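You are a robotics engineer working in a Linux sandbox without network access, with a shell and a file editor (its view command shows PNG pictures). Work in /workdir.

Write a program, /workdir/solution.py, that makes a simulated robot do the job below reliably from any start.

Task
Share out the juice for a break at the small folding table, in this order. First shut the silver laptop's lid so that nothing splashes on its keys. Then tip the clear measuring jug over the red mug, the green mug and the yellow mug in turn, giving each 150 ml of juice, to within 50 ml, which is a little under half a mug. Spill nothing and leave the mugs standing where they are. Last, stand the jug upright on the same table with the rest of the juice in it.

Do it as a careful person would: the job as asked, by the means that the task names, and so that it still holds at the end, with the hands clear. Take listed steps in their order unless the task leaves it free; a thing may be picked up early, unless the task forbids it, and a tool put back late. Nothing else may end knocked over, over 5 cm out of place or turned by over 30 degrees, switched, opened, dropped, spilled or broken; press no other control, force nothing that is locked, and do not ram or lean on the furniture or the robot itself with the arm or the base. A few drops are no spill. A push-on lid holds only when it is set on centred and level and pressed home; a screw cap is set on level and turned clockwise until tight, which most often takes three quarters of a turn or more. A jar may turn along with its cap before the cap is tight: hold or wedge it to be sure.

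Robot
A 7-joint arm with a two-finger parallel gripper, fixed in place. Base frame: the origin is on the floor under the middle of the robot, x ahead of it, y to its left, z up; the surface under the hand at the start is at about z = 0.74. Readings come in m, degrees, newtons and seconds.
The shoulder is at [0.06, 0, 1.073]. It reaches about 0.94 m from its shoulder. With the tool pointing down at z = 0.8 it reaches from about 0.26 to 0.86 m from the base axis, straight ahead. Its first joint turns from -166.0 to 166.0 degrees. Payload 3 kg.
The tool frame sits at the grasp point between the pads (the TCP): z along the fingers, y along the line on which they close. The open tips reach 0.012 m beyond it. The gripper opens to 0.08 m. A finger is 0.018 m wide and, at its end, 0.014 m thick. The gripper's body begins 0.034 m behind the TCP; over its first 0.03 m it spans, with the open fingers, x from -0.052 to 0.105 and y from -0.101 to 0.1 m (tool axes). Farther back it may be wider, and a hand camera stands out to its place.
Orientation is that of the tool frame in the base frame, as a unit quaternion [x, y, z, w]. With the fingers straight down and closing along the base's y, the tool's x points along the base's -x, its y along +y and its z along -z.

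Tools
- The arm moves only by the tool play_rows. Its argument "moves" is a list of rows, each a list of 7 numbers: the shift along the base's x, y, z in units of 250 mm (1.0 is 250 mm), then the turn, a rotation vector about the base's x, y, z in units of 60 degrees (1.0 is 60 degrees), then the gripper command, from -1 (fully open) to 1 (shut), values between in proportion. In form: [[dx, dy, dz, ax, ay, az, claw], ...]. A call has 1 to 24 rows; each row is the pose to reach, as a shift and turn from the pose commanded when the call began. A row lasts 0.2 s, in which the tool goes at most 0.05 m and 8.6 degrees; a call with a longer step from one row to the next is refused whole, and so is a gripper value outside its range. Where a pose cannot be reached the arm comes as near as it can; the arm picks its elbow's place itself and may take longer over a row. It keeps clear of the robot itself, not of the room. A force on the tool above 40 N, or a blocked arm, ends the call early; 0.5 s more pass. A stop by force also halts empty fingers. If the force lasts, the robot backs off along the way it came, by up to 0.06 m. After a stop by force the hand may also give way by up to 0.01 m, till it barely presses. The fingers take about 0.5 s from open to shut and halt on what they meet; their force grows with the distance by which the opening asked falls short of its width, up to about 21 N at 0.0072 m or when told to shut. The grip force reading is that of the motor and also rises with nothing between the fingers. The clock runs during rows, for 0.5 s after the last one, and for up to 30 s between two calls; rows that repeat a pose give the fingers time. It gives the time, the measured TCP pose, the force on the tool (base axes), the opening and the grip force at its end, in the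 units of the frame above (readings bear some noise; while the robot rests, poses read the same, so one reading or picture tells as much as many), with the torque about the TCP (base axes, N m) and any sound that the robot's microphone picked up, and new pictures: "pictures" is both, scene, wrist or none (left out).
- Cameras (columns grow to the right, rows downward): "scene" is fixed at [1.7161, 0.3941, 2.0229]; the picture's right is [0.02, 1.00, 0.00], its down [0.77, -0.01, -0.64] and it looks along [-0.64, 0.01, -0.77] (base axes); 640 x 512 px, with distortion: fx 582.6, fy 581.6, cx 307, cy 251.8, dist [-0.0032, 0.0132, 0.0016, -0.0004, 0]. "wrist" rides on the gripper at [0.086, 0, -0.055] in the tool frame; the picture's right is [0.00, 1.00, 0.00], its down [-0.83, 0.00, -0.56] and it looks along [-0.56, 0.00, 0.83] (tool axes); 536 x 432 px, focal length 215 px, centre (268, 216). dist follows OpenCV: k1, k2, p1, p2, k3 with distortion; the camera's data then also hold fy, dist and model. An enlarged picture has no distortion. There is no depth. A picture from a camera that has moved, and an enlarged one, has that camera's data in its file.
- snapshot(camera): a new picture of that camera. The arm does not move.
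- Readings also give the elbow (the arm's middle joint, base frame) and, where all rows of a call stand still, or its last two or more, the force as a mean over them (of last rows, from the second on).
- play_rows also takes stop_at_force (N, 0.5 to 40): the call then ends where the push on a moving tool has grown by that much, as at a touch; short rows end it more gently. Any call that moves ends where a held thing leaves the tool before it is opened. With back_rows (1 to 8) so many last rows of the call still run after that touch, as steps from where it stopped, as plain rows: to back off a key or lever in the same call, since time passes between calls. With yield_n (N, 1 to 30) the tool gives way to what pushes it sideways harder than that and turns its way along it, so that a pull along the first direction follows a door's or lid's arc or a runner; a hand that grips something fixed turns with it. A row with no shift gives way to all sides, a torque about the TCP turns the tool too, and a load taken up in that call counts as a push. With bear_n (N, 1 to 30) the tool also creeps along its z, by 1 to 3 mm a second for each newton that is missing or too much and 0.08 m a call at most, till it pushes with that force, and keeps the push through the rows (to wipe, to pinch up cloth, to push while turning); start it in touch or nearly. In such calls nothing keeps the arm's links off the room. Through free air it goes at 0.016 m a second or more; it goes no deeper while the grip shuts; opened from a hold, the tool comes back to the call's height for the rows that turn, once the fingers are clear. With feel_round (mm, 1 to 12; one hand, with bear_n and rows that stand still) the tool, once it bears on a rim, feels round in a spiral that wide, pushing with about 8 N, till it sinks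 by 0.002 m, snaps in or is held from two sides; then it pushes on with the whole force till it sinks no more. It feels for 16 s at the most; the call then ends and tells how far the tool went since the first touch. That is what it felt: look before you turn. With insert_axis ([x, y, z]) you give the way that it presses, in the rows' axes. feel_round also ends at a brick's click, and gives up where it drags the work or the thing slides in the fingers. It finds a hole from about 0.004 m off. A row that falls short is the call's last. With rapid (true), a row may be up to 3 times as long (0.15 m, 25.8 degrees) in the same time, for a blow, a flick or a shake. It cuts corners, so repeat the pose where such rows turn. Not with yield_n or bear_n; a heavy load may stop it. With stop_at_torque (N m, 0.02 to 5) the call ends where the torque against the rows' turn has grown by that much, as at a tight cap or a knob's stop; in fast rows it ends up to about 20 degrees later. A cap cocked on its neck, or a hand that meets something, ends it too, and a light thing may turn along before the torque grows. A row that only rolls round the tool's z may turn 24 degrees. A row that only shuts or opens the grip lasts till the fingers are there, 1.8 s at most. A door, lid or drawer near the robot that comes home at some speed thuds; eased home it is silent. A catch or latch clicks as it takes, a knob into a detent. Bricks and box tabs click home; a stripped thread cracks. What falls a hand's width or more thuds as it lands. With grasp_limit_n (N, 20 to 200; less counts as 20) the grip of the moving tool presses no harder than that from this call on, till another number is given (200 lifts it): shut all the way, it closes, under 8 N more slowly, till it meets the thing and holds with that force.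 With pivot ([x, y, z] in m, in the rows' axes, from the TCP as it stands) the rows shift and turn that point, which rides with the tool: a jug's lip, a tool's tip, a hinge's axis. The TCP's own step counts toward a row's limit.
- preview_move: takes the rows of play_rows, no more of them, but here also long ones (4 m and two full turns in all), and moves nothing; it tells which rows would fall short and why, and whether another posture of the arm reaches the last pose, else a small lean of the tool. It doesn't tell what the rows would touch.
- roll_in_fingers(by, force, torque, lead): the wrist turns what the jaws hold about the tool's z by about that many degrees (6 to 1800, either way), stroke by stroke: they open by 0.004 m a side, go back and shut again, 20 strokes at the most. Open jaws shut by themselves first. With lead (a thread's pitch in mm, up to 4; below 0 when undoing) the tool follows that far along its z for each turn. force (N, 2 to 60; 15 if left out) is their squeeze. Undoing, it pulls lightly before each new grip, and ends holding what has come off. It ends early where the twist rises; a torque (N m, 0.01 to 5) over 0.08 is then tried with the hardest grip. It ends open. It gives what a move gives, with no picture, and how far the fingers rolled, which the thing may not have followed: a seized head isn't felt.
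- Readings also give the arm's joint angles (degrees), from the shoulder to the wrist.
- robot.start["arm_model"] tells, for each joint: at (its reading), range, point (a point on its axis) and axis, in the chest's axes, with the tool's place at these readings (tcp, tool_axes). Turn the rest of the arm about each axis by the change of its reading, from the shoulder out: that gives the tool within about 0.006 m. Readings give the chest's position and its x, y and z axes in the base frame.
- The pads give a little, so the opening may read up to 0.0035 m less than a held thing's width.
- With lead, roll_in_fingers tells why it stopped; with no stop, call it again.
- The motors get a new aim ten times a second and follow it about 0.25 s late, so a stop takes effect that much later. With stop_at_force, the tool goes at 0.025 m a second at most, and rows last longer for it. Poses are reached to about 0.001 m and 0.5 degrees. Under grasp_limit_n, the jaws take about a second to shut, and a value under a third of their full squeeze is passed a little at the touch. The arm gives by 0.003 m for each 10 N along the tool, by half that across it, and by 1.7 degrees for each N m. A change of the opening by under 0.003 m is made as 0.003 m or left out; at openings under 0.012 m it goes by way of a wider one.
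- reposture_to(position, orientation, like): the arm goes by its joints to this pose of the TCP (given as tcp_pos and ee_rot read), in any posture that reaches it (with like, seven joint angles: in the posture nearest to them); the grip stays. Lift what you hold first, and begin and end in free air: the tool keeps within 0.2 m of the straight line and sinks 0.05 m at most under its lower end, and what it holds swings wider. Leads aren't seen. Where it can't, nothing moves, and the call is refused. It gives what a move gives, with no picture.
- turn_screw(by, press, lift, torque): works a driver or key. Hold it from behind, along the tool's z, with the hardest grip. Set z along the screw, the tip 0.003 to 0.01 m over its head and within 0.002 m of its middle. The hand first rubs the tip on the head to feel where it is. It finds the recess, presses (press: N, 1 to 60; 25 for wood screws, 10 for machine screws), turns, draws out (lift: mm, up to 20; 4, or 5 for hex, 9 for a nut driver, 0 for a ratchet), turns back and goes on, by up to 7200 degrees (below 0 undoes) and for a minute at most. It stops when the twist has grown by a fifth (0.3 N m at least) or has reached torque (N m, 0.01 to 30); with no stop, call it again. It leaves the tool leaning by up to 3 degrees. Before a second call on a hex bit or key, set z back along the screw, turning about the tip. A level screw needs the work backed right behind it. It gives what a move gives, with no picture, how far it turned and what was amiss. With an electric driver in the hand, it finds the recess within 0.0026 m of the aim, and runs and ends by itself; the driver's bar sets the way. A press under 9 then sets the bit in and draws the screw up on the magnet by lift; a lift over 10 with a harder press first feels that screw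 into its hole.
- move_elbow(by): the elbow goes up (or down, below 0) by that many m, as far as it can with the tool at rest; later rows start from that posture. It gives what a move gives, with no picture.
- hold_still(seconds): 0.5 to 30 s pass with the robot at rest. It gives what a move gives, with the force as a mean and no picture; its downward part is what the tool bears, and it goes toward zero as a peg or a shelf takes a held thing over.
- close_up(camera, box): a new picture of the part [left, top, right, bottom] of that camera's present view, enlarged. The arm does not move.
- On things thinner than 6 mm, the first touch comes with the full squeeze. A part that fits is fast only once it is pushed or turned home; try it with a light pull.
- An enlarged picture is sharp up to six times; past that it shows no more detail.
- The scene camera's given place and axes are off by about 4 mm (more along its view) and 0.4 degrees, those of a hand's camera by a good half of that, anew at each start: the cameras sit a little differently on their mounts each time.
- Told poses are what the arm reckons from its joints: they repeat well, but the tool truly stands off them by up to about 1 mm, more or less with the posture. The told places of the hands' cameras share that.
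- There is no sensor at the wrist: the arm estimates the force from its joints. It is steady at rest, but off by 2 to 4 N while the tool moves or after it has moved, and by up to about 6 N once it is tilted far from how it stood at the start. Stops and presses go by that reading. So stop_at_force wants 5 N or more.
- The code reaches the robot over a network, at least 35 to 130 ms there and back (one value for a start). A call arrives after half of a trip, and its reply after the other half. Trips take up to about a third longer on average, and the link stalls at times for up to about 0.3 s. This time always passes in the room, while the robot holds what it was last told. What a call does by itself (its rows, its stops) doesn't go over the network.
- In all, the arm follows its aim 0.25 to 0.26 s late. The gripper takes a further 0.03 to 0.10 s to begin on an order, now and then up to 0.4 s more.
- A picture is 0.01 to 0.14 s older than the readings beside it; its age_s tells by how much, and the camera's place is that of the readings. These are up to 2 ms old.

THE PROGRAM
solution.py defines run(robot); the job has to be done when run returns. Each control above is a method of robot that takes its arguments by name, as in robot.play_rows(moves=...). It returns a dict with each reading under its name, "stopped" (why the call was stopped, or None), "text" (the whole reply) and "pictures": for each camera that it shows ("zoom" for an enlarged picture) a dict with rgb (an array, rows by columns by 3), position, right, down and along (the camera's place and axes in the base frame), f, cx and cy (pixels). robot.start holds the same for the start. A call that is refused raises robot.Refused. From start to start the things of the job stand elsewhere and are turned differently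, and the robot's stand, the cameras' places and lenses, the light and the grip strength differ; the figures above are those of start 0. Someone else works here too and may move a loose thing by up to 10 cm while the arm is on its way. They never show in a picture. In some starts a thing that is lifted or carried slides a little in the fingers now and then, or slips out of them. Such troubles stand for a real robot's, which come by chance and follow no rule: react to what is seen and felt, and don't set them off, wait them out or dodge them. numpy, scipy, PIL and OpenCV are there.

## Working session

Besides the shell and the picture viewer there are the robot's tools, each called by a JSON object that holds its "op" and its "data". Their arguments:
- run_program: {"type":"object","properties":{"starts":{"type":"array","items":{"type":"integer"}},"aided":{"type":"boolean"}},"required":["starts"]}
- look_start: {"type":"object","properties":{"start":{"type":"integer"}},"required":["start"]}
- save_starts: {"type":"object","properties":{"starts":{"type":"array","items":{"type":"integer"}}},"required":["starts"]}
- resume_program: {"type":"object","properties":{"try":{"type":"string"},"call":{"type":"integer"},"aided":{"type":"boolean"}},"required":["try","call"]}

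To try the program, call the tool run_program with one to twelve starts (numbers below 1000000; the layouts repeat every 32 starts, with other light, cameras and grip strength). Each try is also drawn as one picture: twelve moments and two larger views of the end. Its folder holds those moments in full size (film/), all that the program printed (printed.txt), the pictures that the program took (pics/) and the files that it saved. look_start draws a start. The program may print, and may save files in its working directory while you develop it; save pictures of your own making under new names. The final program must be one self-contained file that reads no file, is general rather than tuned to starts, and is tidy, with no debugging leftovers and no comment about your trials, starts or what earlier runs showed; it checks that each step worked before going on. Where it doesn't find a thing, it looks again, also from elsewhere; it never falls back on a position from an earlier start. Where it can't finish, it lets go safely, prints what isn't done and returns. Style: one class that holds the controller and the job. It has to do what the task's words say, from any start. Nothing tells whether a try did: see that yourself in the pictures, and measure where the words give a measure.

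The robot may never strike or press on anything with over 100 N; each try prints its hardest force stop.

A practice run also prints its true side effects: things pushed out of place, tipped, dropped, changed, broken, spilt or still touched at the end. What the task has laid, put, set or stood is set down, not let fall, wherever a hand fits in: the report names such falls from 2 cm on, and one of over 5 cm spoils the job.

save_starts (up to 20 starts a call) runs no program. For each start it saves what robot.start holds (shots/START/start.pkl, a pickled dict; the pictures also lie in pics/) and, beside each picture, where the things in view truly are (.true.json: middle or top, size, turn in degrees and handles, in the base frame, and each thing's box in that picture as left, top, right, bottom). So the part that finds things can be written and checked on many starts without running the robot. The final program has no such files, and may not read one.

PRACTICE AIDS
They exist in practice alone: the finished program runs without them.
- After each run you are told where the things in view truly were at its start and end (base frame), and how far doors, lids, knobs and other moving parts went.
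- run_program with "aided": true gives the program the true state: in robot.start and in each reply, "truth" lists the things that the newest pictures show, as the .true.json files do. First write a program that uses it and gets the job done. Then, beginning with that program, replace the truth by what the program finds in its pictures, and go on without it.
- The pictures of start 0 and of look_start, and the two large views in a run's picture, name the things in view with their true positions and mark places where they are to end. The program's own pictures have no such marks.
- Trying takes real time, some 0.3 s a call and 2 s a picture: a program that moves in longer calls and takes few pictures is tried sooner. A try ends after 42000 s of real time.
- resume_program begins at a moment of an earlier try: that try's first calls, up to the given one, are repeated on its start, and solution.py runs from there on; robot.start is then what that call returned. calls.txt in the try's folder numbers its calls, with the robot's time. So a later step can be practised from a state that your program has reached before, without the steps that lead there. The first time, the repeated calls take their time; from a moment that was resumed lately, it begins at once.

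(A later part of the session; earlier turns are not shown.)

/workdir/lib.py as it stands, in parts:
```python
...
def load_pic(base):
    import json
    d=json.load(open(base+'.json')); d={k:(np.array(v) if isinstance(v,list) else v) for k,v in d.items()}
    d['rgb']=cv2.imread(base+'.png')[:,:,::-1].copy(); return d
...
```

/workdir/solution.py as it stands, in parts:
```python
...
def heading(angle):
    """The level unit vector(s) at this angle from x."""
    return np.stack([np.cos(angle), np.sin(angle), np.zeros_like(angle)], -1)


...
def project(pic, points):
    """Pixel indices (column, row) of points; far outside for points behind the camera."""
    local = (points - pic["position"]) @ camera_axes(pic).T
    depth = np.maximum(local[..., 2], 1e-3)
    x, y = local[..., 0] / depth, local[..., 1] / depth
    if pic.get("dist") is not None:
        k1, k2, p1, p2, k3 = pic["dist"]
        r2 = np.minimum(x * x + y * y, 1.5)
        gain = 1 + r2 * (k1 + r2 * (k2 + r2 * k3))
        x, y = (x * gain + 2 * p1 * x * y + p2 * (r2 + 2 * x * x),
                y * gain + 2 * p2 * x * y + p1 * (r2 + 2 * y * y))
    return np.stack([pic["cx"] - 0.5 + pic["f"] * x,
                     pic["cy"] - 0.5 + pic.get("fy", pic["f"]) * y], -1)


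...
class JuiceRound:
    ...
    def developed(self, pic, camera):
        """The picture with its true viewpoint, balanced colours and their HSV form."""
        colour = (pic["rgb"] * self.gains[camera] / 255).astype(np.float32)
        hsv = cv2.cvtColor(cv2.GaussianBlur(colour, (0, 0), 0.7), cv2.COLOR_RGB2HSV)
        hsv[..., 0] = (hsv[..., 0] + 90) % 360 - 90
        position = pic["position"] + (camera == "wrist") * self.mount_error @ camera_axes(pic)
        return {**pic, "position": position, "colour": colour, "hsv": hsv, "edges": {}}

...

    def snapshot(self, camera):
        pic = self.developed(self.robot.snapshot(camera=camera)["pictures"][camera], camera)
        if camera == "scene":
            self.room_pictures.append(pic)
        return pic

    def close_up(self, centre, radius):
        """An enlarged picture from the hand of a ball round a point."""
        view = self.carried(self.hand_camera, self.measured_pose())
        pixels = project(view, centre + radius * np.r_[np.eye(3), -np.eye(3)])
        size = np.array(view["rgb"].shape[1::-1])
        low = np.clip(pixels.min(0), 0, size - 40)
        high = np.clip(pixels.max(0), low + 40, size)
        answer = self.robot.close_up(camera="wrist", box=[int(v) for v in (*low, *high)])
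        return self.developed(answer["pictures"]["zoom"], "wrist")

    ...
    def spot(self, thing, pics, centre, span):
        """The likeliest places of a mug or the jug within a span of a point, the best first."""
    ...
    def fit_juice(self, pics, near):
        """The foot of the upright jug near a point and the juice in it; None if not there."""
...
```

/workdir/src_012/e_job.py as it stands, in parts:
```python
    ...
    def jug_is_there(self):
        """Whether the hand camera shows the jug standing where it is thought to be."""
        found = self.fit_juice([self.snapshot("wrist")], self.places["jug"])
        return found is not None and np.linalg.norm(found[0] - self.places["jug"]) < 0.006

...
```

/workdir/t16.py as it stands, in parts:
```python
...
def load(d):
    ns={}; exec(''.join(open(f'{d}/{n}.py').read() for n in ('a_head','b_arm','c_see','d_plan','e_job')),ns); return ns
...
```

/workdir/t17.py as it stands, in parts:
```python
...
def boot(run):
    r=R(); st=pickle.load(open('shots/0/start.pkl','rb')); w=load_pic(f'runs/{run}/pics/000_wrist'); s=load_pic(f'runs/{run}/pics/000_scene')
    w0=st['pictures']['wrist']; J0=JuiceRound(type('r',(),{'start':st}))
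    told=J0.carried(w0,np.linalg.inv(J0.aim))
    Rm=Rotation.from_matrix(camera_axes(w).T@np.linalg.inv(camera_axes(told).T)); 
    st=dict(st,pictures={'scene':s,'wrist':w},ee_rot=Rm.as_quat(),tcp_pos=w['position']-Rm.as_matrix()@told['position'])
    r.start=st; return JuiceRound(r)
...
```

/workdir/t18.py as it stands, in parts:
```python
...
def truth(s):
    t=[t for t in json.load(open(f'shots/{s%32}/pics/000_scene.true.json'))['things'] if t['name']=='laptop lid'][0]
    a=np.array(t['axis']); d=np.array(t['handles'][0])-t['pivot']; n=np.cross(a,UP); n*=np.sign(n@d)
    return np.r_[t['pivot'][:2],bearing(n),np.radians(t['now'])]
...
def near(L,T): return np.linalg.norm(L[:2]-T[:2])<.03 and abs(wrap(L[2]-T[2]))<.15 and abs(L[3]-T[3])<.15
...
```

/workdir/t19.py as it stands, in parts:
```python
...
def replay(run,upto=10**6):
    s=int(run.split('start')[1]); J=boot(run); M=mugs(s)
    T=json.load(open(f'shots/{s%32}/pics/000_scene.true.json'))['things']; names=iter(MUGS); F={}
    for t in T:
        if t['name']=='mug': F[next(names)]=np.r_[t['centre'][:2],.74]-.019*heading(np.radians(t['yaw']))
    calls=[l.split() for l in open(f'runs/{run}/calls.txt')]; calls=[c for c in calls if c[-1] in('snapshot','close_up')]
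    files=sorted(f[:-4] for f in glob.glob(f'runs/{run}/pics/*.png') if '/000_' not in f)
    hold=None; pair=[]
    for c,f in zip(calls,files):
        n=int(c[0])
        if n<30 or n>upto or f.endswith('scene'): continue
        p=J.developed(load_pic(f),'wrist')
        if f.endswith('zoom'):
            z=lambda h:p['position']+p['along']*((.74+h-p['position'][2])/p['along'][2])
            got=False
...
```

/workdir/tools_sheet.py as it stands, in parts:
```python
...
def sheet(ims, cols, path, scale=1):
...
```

{"op": "run_program", "data": {"starts": [1030,1063,1096,1130,1164,1197,1236,1269,1303,1338,1372,1407]}}

```text
start 1030: the program ran to its end; ended at 250 s after 213 calls; force stops 0; side effects: none; picture: runs/021_start1030/film.png
truly, at the start (base frame, m): laptop lid middle [0.802, 0.455, 0.822], turned to 37.5 degrees (shut 0.0, open 125.0); measuring jug middle [0.304, 0.57, 0.812], turned -22.0 degrees; mug middle [0.481, 0.584, 0.787], turned 108.0 degrees; mug middle [0.363, 0.373, 0.787], turned -87.0 degrees; mug middle [0.426, 0.19, 0.787], turned -175.0 degrees; small folding table top [0.74, 0.39, 0.74], turned -180.0 degrees
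truly, at the end (base frame, m): laptop lid middle [0.8, 0.43, 0.757], turned to -0.0 degrees (shut 0.0, open 125.0); measuring jug middle [0.313, 0.542, 0.812], turned -94.0 degrees; mug middle [0.481, 0.584, 0.787], turned 108.0 degrees; mug middle [0.363, 0.373, 0.787], turned -87.0 degrees; mug middle [0.426, 0.19, 0.787], turned -175.0 degrees; small folding table top [0.74, 0.39, 0.74], turned -180.0 degrees
truly, parts that move: laptop lid turns from 0 (shut) to 125 (open) degrees: 37.5 at the start, -0 to 37.5 on the way, -0 at the end; mesh office chair backrest turns from 0 (shut) to 18 (open) degrees: -0 at the start, -0 to -0 on the way, -0 at the end
The red mug holds about 136 ml.
The green mug holds about 145 ml.
The yellow mug holds about 152 ml.
All steps are done.

start 1063: the program ran to its end; ended at 339 s after 257 calls; force stops 0; side effects: none; picture: runs/021_start1063/film.png
truly, at the start (base frame, m): laptop lid middle [0.802, 0.454, 0.822], turned to 37.5 degrees (shut 0.0, open 125.0); measuring jug middle [0.332, 0.479, 0.812], turned 139.0 degrees; mug middle [0.51, 0.586, 0.787], turned -108.0 degrees; mug middle [0.556, 0.277, 0.787], turned 40.0 degrees; mug middle [0.307, 0.224, 0.787], turned 9.0 degrees; small folding table top [0.74, 0.39, 0.74], turned 180.0 degrees
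truly, at the end (base frame, m): laptop lid middle [0.8, 0.43, 0.757], turned to -0.0 degrees (shut 0.0, open 125.0); measuring jug middle [0.359, 0.434, 0.812], turned -105.0 degrees; mug middle [0.51, 0.586, 0.787], turned -108.0 degrees; mug middle [0.556, 0.277, 0.787], turned 40.0 degrees; mug middle [0.307, 0.224, 0.787], turned 9.0 degrees; small folding table top [0.74, 0.39, 0.74], turned 180.0 degrees
truly, parts that move: laptop lid turns from 0 (shut) to 125 (open) degrees: 37.5 at the start, -0 to 37.5 on the way, -0 at the end; mesh office chair backrest turns from 0 (shut) to 18 (open) degrees: -0 at the start, -0 to -0 on the way, -0 at the end
The red mug holds about 178 ml.
The green mug holds about 156 ml.
The yellow mug holds about 121 ml.
All steps are done.

start 1096: the program ran to its end; ended at 313 s after 241 calls; force stops 0; side effects: none; picture: runs/021_start1096/film.png
truly, at the start (base frame, m): laptop lid middle [0.802, 0.555, 0.822], turned to 37.5 degrees (shut 0.0, open 125.0); measuring jug middle [0.334, 0.68, 0.812], turned -94.0 degrees; mug middle [0.549, 0.552, 0.787], turned 81.0 degrees; mug middle [0.309, 0.489, 0.787], turned 158.0 degrees; mug middle [0.354, 0.295, 0.787], turned -76.0 degrees; small folding table top [0.74, 0.49, 0.74], turned -180.0 degrees
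truly, at the end (base frame, m): laptop lid middle [0.8, 0.53, 0.757], turned to -0.0 degrees (shut 0.0, open 125.0); measuring jug middle [0.343, 0.651, 0.812], turned -76.0 degrees; mug middle [0.549, 0.552, 0.787], turned 81.0 degrees; mug middle [0.309, 0.489, 0.787], turned 158.0 degrees; mug middle [0.354, 0.295, 0.787], turned -76.0 degrees; small folding table top [0.74, 0.49, 0.74], turned -180.0 degrees
truly, parts that move: laptop lid turns from 0 (shut) to 125 (open) degrees: 37.5 at the start, -0 to 37.5 on the way, -0 at the end; far studio speaker level knob turns from 0 (shut) to 120 (open) degrees: 60 at the start, 60 to 60 on the way, 60 at the end
The red mug holds about 162 ml.
The green mug holds about 167 ml.
The yellow mug holds about 124 ml.
All steps are done.

start 1130: the program ran to its end; ended at 177 s after 143 calls; force stops 0; side effects: none; picture: runs/021_start1130/film.png
truly, at the start (base frame, m): laptop lid middle [0.802, 0.405, 0.822], turned to 37.5 degrees (shut 0.0, open 125.0); measuring jug middle [0.345, 0.496, 0.812], turned -71.0 degrees; mug middle [0.553, 0.387, 0.787], turned 151.0 degrees; mug middle [0.623, 0.135, 0.787], turned -106.0 degrees; mug middle [0.244, 0.339, 0.787], turned -2.0 degrees; small folding table top [0.74, 0.34, 0.74], turned -180.0 degrees
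truly, at the end (base frame, m): laptop lid middle [0.8, 0.38, 0.757], turned to -0.0 degrees (shut 0.0, open 125.0); measuring jug middle [0.359, 0.469, 0.812], turned -89.0 degrees; mug middle [0.553, 0.387, 0.787], turned 151.0 degrees; mug middle [0.623, 0.135, 0.787], turned -106.0 degrees; mug middle [0.244, 0.339, 0.787], turned -2.0 degrees; small folding table top [0.74, 0.34, 0.74], turned -180.0 degrees
truly, parts that move: laptop lid turns from 0 (shut) to 125 (open) degrees: 37.5 at the start, -0 to 37.5 on the way, -0 at the end
The red mug holds about 141 ml.
The green mug holds about 147 ml.
The yellow mug holds about 134 ml.
All steps are done.

start 1164: the program ran to its end; ended at 163 s after 135 calls; force stops 0; side effects: none; picture: runs/021_start1164/film.png
truly, at the start (base frame, m): laptop lid middle [0.802, 0.454, 0.822], turned to 37.5 degrees (shut 0.0, open 125.0); measuring jug middle [0.34, 0.585, 0.812], turned -16.0 degrees; mug middle [0.567, 0.544, 0.787], turned -79.0 degrees; mug middle [0.532, 0.389, 0.787], turned -9.0 degrees; mug middle [0.337, 0.182, 0.787], turned 35.0 degrees; small folding table top [0.74, 0.39, 0.74], turned 180.0 degrees
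truly, at the end (base frame, m): laptop lid middle [0.8, 0.43, 0.757], turned to -0.0 degrees (shut 0.0, open 125.0); measuring jug middle [0.342, 0.552, 0.812], turned -105.0 degrees; mug middle [0.567, 0.544, 0.787], turned -79.0 degrees; mug middle [0.532, 0.389, 0.787], turned -9.0 degrees; mug middle [0.337, 0.182, 0.787], turned 35.0 degrees; small folding table top [0.74, 0.39, 0.74], turned 180.0 degrees
truly, parts that move: laptop lid turns from 0 (shut) to 125 (open) degrees: 37.5 at the start, -0 to 37.5 on the way, -0 at the end; mesh office chair backrest turns from 0 (shut) to 18 (open) degrees: -0 at the start, -0 to -0 on the way, -0 at the end
The red mug holds about 141 ml.
The green mug holds about 132 ml.
The yellow mug holds about 126 ml.
All steps are done.

start 1197: the program ran to its end; ended at 238 s after 180 calls; force stops 0; side effects: none; picture: runs/021_start1197/film.png
truly, at the start (base frame, m): laptop lid middle [0.802, 0.455, 0.822], turned to 37.5 degrees (shut 0.0, open 125.0); measuring jug middle [0.343, 0.566, 0.812], turned -167.0 degrees; mug middle [0.525, 0.43, 0.787], turned -173.0 degrees; mug middle [0.541, 0.233, 0.787], turned 42.0 degrees; mug middle [0.354, 0.209, 0.787], turned 32.0 degrees; small folding table top [0.74, 0.39, 0.74], turned -180.0 degrees
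truly, at the end (base frame, m): laptop lid middle [0.8, 0.43, 0.757], turned to -0.0 degrees (shut 0.0, open 125.0); measuring jug middle [0.36, 0.529, 0.812], turned -119.0 degrees; mug middle [0.525, 0.43, 0.787], turned -173.0 degrees; mug middle [0.541, 0.233, 0.787], turned 42.0 degrees; mug middle [0.354, 0.209, 0.787], turned 32.0 degrees; small folding table top [0.74, 0.39, 0.74], turned -180.0 degrees
truly, parts that move: laptop lid turns from 0 (shut) to 125 (open) degrees: 37.5 at the start, -0 to 37.5 on the way, -0 at the end
The red mug holds about 157 ml.
The green mug holds about 148 ml.
The yellow mug holds about 146 ml.
All steps are done.

start 1236: the program ran to its end; ended at 197 s after 164 calls; force stops 0; side effects: none; picture: runs/021_start1236/film.png
truly, at the start (base frame, m): laptop lid middle [0.802, 0.504, 0.822], turned to 37.5 degrees (shut 0.0, open 125.0); measuring jug middle [0.353, 0.557, 0.812], turned 48.0 degrees; mug middle [0.538, 0.661, 0.787], turned -6.0 degrees; mug middle [0.459, 0.279, 0.787], turned 87.0 degrees; mug middle [0.323, 0.337, 0.787], turned 86.0 degrees; small folding table top [0.74, 0.44, 0.74], turned 180.0 degrees
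truly, at the end (base frame, m): laptop lid middle [0.8, 0.479, 0.757], turned to -0.0 degrees (shut 0.0, open 125.0); measuring jug middle [0.356, 0.502, 0.812], turned -90.0 degrees; mug middle [0.538, 0.661, 0.787], turned -6.0 degrees; mug middle [0.459, 0.279, 0.787], turned 87.0 degrees; mug middle [0.323, 0.337, 0.787], turned 86.0 degrees; small folding table top [0.74, 0.44, 0.74], turned 180.0 degrees
truly, parts that move: laptop lid turns from 0 (shut) to 125 (open) degrees: 37.5 at the start, -0 to 37.5 on the way, -0 at the end; mesh office chair backrest turns from 0 (shut) to 18 (open) degrees: -0 at the start, -0 to -0 on the way, -0 at the end
The red mug holds about 163 ml.
The green mug holds about 150 ml.
The yellow mug holds about 133 ml.
All steps are done.

start 1269: the program ran to its end; ended at 277 s after 229 calls; force stops 0; side effects: none; picture: runs/021_start1269/film.png
truly, at the start (base frame, m): laptop lid middle [0.802, 0.505, 0.822], turned to 37.5 degrees (shut 0.0, open 125.0); measuring jug middle [0.298, 0.469, 0.812], turned 57.0 degrees; mug middle [0.466, 0.648, 0.787], turned 158.0 degrees; mug middle [0.567, 0.349, 0.787], turned 180.0 degrees; mug middle [0.389, 0.307, 0.787], turned 178.0 degrees; small folding table top [0.74, 0.44, 0.74], turned -180.0 degrees; far studio speaker middle [-0.13, 0.64, 1.025], turned 150.0 degrees
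truly, at the end (base frame, m): laptop lid middle [0.8, 0.48, 0.757], turned to -0.0 degrees (shut 0.0, open 125.0); measuring jug middle [0.327, 0.436, 0.812], turned -45.0 degrees; mug middle [0.466, 0.648, 0.787], turned 158.0 degrees; mug middle [0.567, 0.349, 0.787], turned 180.0 degrees; mug middle [0.389, 0.307, 0.787], turned 178.0 degrees; small folding table top [0.74, 0.44, 0.74], turned -180.0 degrees
truly, parts that move: laptop lid turns from 0 (shut) to 125 (open) degrees: 37.5 at the start, -0 to 37.5 on the way, -0 at the end; mesh office chair backrest turns from 0 (shut) to 18 (open) degrees: -0 at the start, -0 to -0 on the way, -0 at the end
The red mug holds about 150 ml.
The green mug holds about 147 ml.
The yellow mug holds about 134 ml.
All steps are done.

start 1303: the program ran to its end; ended at 269 s after 230 calls; force stops 0; side effects: none; picture: runs/021_start1303/film.png
truly, at the start (base frame, m): laptop lid middle [0.802, 0.505, 0.822], turned to 37.5 degrees (shut 0.0, open 125.0); measuring jug middle [0.512, 0.48, 0.812], turned -178.0 degrees; mug middle [0.49, 0.638, 0.787], turned -137.0 degrees; mug middle [0.352, 0.232, 0.787], turned -80.0 degrees; mug middle [0.335, 0.378, 0.787], turned -90.0 degrees; small folding table top [0.74, 0.44, 0.74], turned -180.0 degrees
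truly, at the end (base frame, m): laptop lid middle [0.8, 0.48, 0.757], turned to -0.0 degrees (shut 0.0, open 125.0); measuring jug middle [0.49, 0.455, 0.812], turned -136.0 degrees; mug middle [0.49, 0.638, 0.787], turned -137.0 degrees; mug middle [0.352, 0.232, 0.787], turned -80.0 degrees; mug middle [0.335, 0.378, 0.787], turned -90.0 degrees; small folding table top [0.74, 0.44, 0.74], turned -180.0 degrees; laptop middle [0.8, 0.48, 0.747], turned -4.0 degrees
truly, parts that move: laptop lid turns from 0 (shut) to 125 (open) degrees: 37.5 at the start, -0 to 37.5 on the way, -0 at the end; mesh office chair backrest turns from 0 (shut) to 18 (open) degrees: -0 at the start, -0 to -0 on the way, -0 at the end; far studio speaker level knob turns from 0 (shut) to 120 (open) degrees: 60 at the start, 60 to 60 on the way, 60 at the end
The red mug holds about 141 ml.
The green mug holds about 160 ml.
The yellow mug holds about 135 ml.
All steps are done.

start 1338: the program ran to its end; ended at 655 s after 526 calls; force stops 0; side effects: none; picture: runs/021_start1338/film.png
truly, at the start (base frame, m): laptop lid middle [0.505, -0.802, 0.822], turned to 37.5 degrees (shut 0.0, open 125.0); measuring jug middle [0.601, -0.284, 0.812], turned 98.0 degrees; mug middle [0.65, -0.49, 0.787], turned 53.0 degrees; mug middle [0.244, -0.599, 0.787], turned 147.0 degrees; mug middle [0.383, -0.345, 0.787], turned 162.0 degrees; small folding table top [0.44, -0.74, 0.74], turned 90.0 degrees
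truly, at the end (base frame, m): laptop lid middle [0.48, -0.8, 0.757], turned to -0.0 degrees (shut 0.0, open 125.0); measuring jug middle [0.569, -0.324, 0.812], turned -165.0 degrees; mug middle [0.65, -0.49, 0.787], turned 53.0 degrees; mug middle [0.244, -0.599, 0.787], turned 147.0 degrees; mug middle [0.383, -0.345, 0.787], turned 162.0 degrees
truly, parts that move: laptop lid turns from 0 (shut) to 125 (open) degrees: 37.5 at the start, -0 to 37.5 on the way, -0 at the end; mesh office chair backrest turns from 0 (shut) to 18 (open) degrees: -0 at the start, -0 to -0 on the way, -0 at the end
The red mug holds about 130 ml.
The green mug holds about 120 ml.
The yellow mug holds about 147 ml.
All steps are done.

start 1372: the program ran to its end; ended at 185 s after 142 calls; force stops 0; side effects: none; picture: runs/021_start1372/film.png
truly, at the start (base frame, m): laptop lid middle [0.802, 0.504, 0.822], turned to 37.5 degrees (shut 0.0, open 125.0); measuring jug middle [0.3, 0.514, 0.812], turned 4.0 degrees; mug middle [0.543, 0.634, 0.787], turned 175.0 degrees; mug middle [0.513, 0.229, 0.787], turned -106.0 degrees; mug middle [0.292, 0.311, 0.787], turned 74.0 degrees; small folding table top [0.74, 0.44, 0.74], turned 180.0 degrees
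truly, at the end (base frame, m): laptop lid middle [0.8, 0.479, 0.757], turned to -0.0 degrees (shut 0.0, open 125.0); measuring jug middle [0.313, 0.477, 0.812], turned -75.0 degrees; mug middle [0.543, 0.634, 0.787], turned 175.0 degrees; mug middle [0.513, 0.229, 0.787], turned -106.0 degrees; mug middle [0.292, 0.311, 0.787], turned 74.0 degrees; small folding table top [0.74, 0.44, 0.74], turned 180.0 degrees
truly, parts that move: laptop lid turns from 0 (shut) to 125 (open) degrees: 37.5 at the start, -0 to 37.5 on the way, -0 at the end; mesh office chair backrest turns from 0 (shut) to 18 (open) degrees: -0 at the start, -0 to -0 on the way, -0 at the end; far studio speaker level knob turns from 0 (shut) to 120 (open) degrees: 60 at the start, 60 to 60 on the way, 60 at the end
The red mug holds about 148 ml.
The green mug holds about 130 ml.
The yellow mug holds about 116 ml.
All steps are done.

start 1407: the program ran to its end; ended at 169 s after 135 calls; force stops 0; side effects: none; picture: runs/021_start1407/film.png
truly, at the start (base frame, m): laptop lid middle [0.802, 0.505, 0.822], turned to 37.5 degrees (shut 0.0, open 125.0); measuring jug middle [0.294, 0.599, 0.812], turned -9.0 degrees; mug middle [0.507, 0.667, 0.787], turned 4.0 degrees; mug middle [0.484, 0.279, 0.787], turned -20.0 degrees; mug middle [0.306, 0.235, 0.787], turned 52.0 degrees; small folding table top [0.74, 0.44, 0.74], turned -180.0 degrees; far studio speaker level knob middle [-0.165, 0.499, 1.11], turned to 60.0 degrees (shut 0.0, open 120.0); far studio speaker middle [-0.13, 0.64, 1.025], turned 150.0 degrees; far studio speaker power switch middle [-0.235, 0.544, 1.12], slid to 0.014 (shut 0.0, open 0.014)
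truly, at the end (base frame, m): laptop lid middle [0.8, 0.48, 0.757], turned to -0.0 degrees (shut 0.0, open 125.0); measuring jug middle [0.292, 0.561, 0.812], turned -105.0 degrees; mug middle [0.507, 0.667, 0.787], turned 4.0 degrees; mug middle [0.484, 0.279, 0.787], turned -20.0 degrees; mug middle [0.306, 0.235, 0.787], turned 52.0 degrees; small folding table top [0.74, 0.44, 0.74], turned -180.0 degrees; far studio speaker middle [-0.13, 0.64, 1.025], turned 150.0 degrees
truly, parts that move: laptop lid turns from 0 (shut) to 125 (open) degrees: 37.5 at the start, -0 to 37.5 on the way, -0 at the end; far studio speaker level knob turns from 0 (shut) to 120 (open) degrees: 60 at the start, 60 to 60 on the way, 60 at the end; far studio speaker power switch slides from 0 (shut) to 14 (open) mm: 14 at the start, 14 to 14 on the way, 14 at the end; mesh office chair backrest turns from 0 (shut) to 18 (open) degrees: -0 at the start, -0 to -0 on the way, -0 at the end
The red mug holds about 148 ml.
The green mug holds about 131 ml.
The yellow mug holds about 127 ml.
All steps are done.
```

```bash
cd /workdir && md5sum solution.py runs/021_start1030/solution.py && cat > t22.py <<'EOF'
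from t18 import *
import re
ims=[]
for d in sorted(glob.glob(f'runs/{sys.argv[1]}_*')):
    run=d[5:]; s=int(run.split('start')[1]); J=boot(run)
    T=json.load(open(f'shots/{s%32}/pics/000_scene.true.json'))['things']; t=[t for t in T if 'jug' in t['name']][0]
    home=np.r_[t['centre'][:2],.74]-.015*heading(np.radians(t['yaw']))
    calls=[l.split() for l in open(d+'/calls.txt')]; calls=[c for c in calls if c[-1] in('snapshot','close_up')]
    files=sorted(f[:-4] for f in glob.glob(d+'/pics/*.png') if '/000_' not in f)
    zooms=[f for f in files if f.endswith('zoom')]; pair=[]; seq=[]
    for f in zooms[3:]:
        p=J.developed(load_pic(f),'wrist'); h,w=p['rgb'].shape[:2]
        ray=p['along']+(w/2-p['cx'])/p['f']*p['right']+(h/2-p['cy'])/p['f']*p['down']; near=p['position']+ray*(.82-p['position'][2])/ray[2]; near[2]=.74
        if np.linalg.norm(near-home)>.1: pair=[]; continue
        pair=pair[-1:]+[p]
        if len(pair)==2:
            r=J.fit_juice(pair,near); pair=[]
            if r: seq.append(round(r[1]))
    last=J.developed(load_pic([f for f in files if f.endswith('wrist')][-1]),'wrist')
    ends=[r for r in (J.fit_juice([last],n) for n in J.spot('jug',[last],home,.15)[:1].tolist() and J.spot('jug',[last],home,.15)[:1]) if r]
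    got=[int(x) for x in re.findall(r'about (\d+) ml',open(d+'/printed.txt').read())]
    print(s,got,'sum',sum(got),'jug standing',seq,'expected left',seq[0]-sum(got),'last view',[round(r[1]) for r in ends],flush=True)
    im=cv2.imread(d+'/film.png')[600:,70:570].copy(); cv2.putText(im,str(s),(5,25),0,.9,(0,0,255),2); ims.append(im)
sheet(ims,4,'v/a.png',.95)
EOF
python t22.py 021
```

```text
170ff9873b31b8e36cbcf0f41bc67ba9  solution.py
170ff9873b31b8e36cbcf0f41bc67ba9  runs/021_start1030/solution.py
1030 [136, 145, 152] sum 433 jug standing [599, 186] expected left 166 last view []
1063 [178, 156, 121] sum 455 jug standing [606, 606, 422, 253] expected left 151 last view [77]
1096 [162, 167, 124] sum 453 jug standing [620, 612, 451, 150] expected left 167 last view []
1130 [141, 147, 134] sum 422 jug standing [595] expected left 173 last view [178]
1164 [141, 132, 126] sum 399 jug standing [606] expected left 207 last view []
1197 [157, 148, 146] sum 451 jug standing [607, 449] expected left 156 last view []
1236 [163, 150, 133] sum 446 jug standing [689, 591, 128] expected left 243 last view []
1269 [150, 147, 134] sum 431 jug standing [600, 597, 596] expected left 169 last view [157]
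1303 [141, 160, 135] sum 436 jug standing [622, 299, 301] expected left 186 last view [140]
1338 [130, 120, 147] sum 397 jug standing [598, 591, 596, 597, 461, 459, 462, 462, 461, 459, 254] expected left 201 last view [195]
1372 [148, 130, 116] sum 394 jug standing [602] expected left 208 last view [99]
1407 [148, 131, 127] sum 406 jug standing [600] expected left 194 last view [117]
```

View /workdir/runs/021_start1338/film.png

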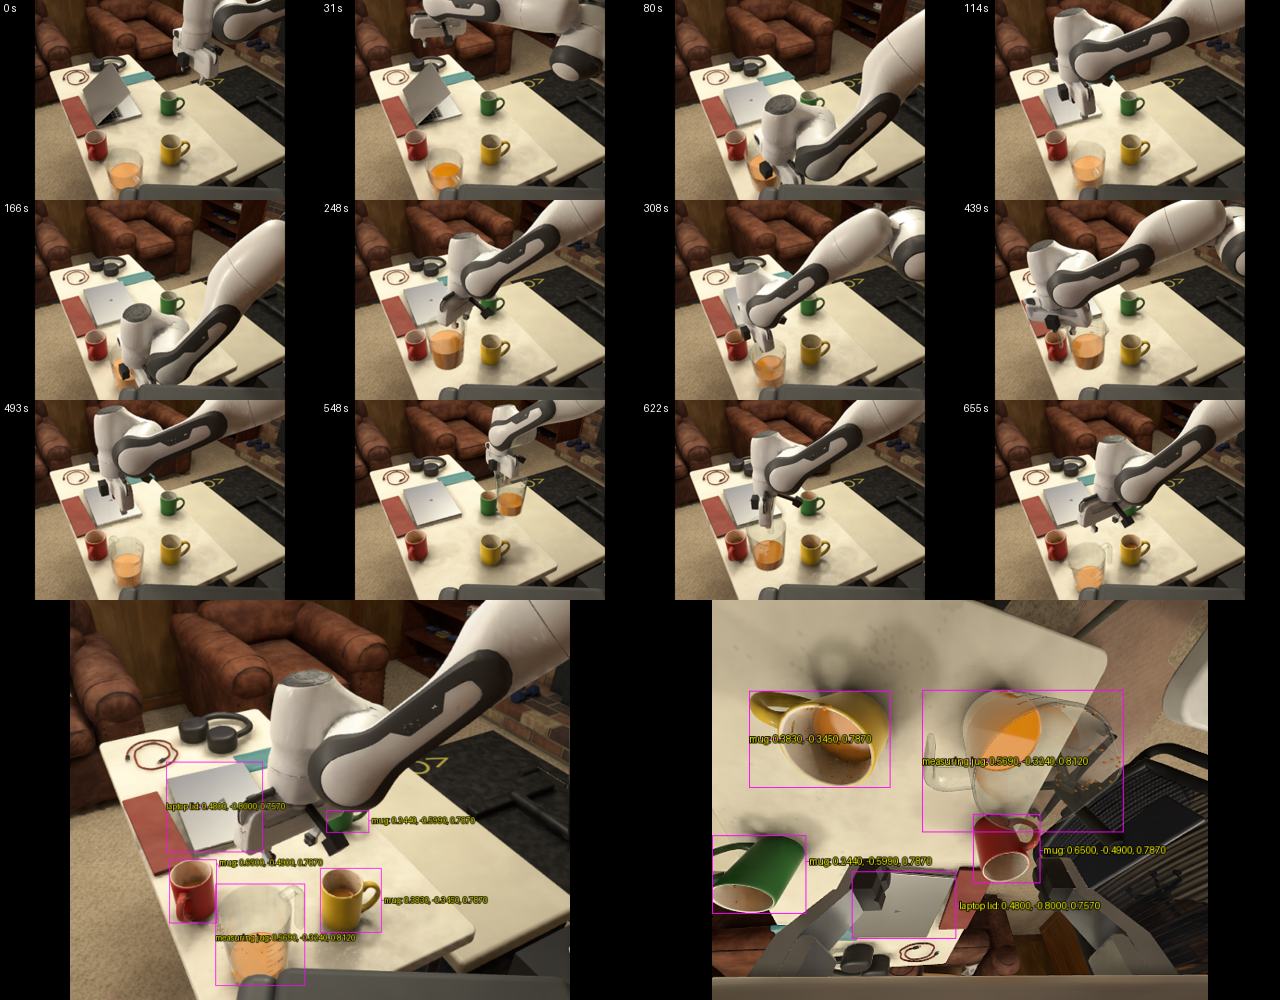

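```bash
cd /workdir && md5sum solution.py && python -m py_compile solution.py && wc -l solution.py && grep -n "open(\|truth\|pickle\|imwrite\|np.load\|np.save" solution.py; ls -d runs/021_* | wc -l; for d in runs/021_*; do echo "== $d"; tail -n 4 $d/printed.txt; done
```

```text
170ff9873b31b8e36cbcf0f41bc67ba9  solution.py
1454 solution.py
12
== runs/021_start1030
The red mug holds about 136 ml.
The green mug holds about 145 ml.
The yellow mug holds about 152 ml.
All steps are done.
== runs/021_start1063
The red mug holds about 178 ml.
The green mug holds about 156 ml.
The yellow mug holds about 121 ml.
All steps are done.
== runs/021_start1096
The red mug holds about 162 ml.
The green mug holds about 167 ml.
The yellow mug holds about 124 ml.
All steps are done.
== runs/021_start1130
The red mug holds about 141 ml.
The green mug holds about 147 ml.
The yellow mug holds about 134 ml.
All steps are done.
== runs/021_start1164
The red mug holds about 141 ml.
The green mug holds about 132 ml.
The yellow mug holds about 126 ml.
All steps are done.
== runs/021_start1197
The red mug holds about 157 ml.
The green mug holds about 148 ml.
The yellow mug holds about 146 ml.
All steps are done.
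== runs/021_start1236
The red mug holds about 163 ml.
The green mug holds about 150 ml.
The yellow mug holds about 133 ml.
All steps are done.
== runs/021_start1269
The red mug holds about 150 ml.
The green mug holds about 147 ml.
The yellow mug holds about 134 ml.
All steps are done.
== runs/021_start1303
The red mug holds about 141 ml.
The green mug holds about 160 ml.
The yellow mug holds about 135 ml.
All steps are done.
== runs/021_start1338
The red mug holds about 130 ml.
The green mug holds about 120 ml.
The yellow mug holds about 147 ml.
All steps are done.
== runs/021_start1372
The red mug holds about 148 ml.
The green mug holds about 130 ml.
The yellow mug holds about 116 ml.
All steps are done.
== runs/021_start1407
The red mug holds about 148 ml.
The green mug holds about 131 ml.
The yellow mug holds about 127 ml.
All steps are done.
```

View /workdir/v/a.png

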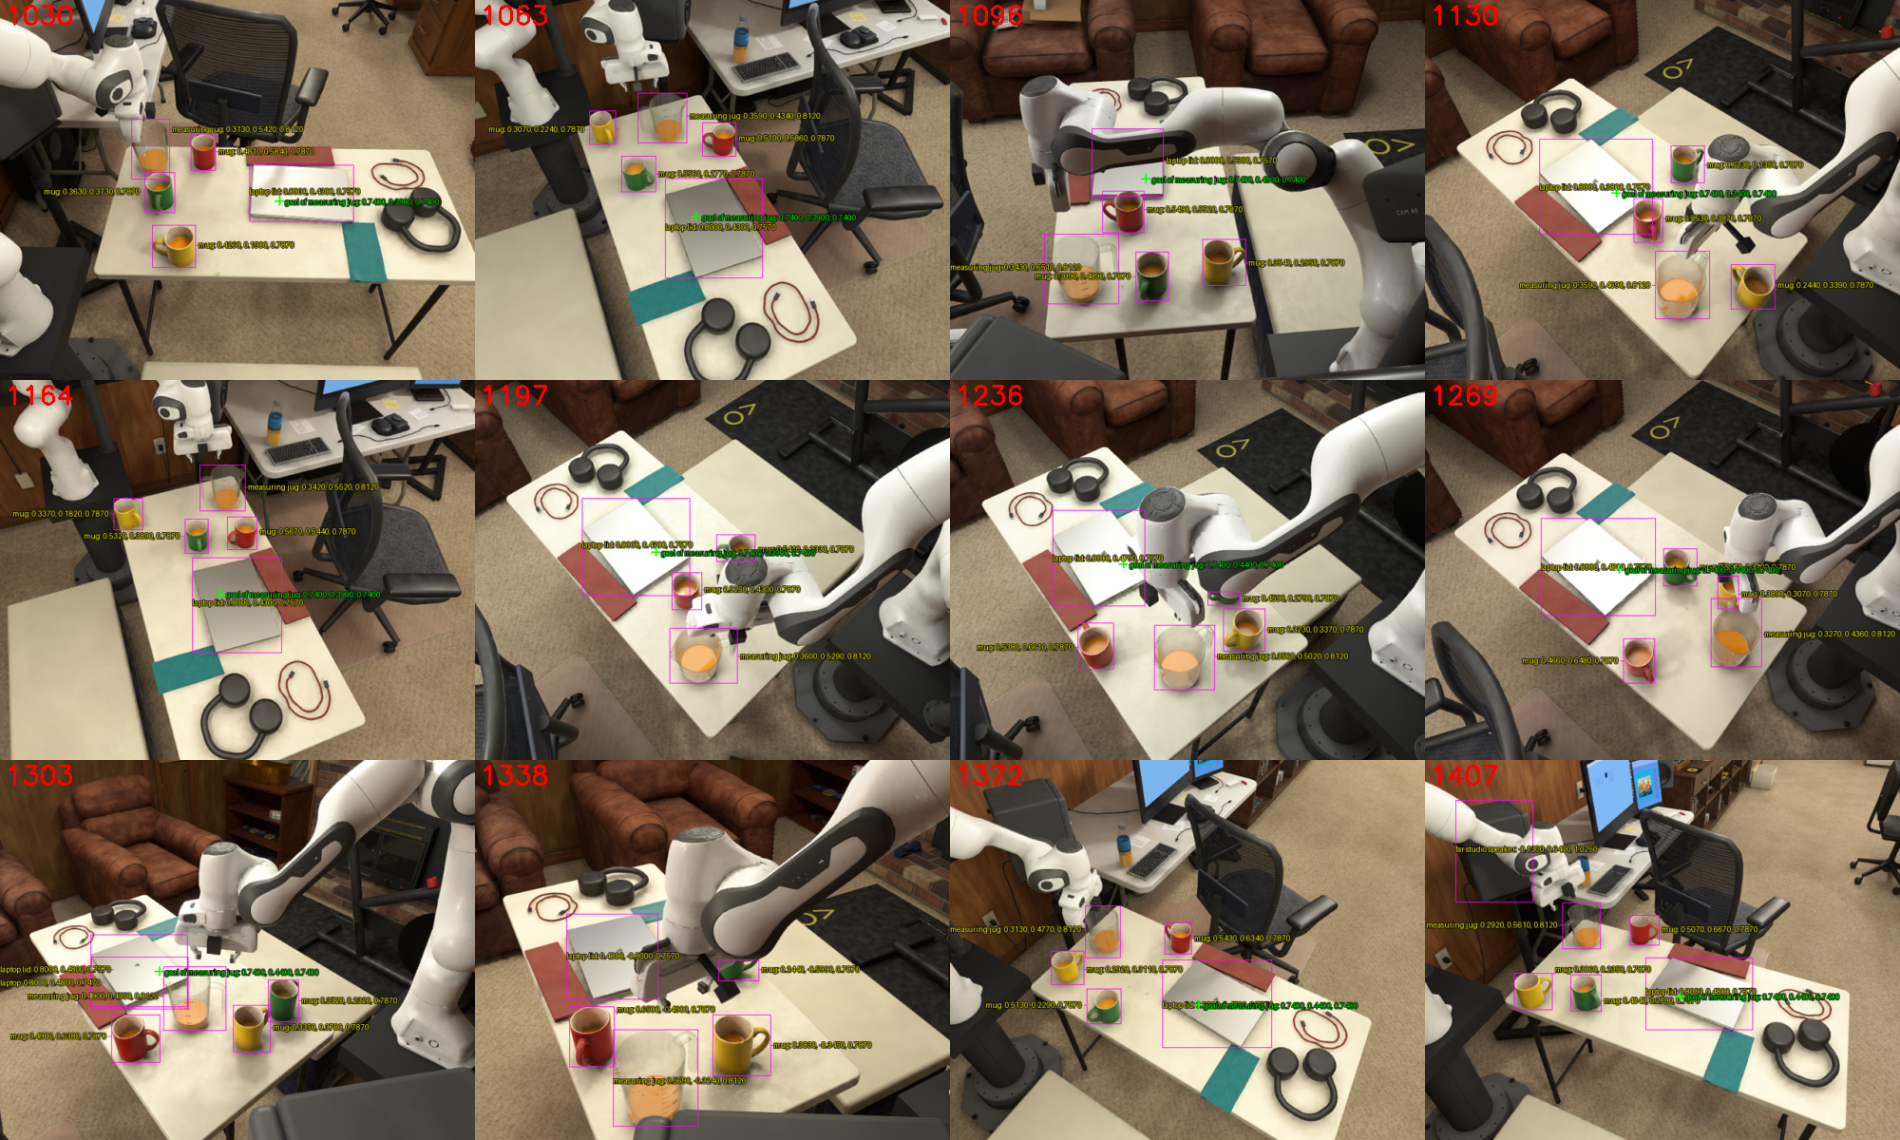

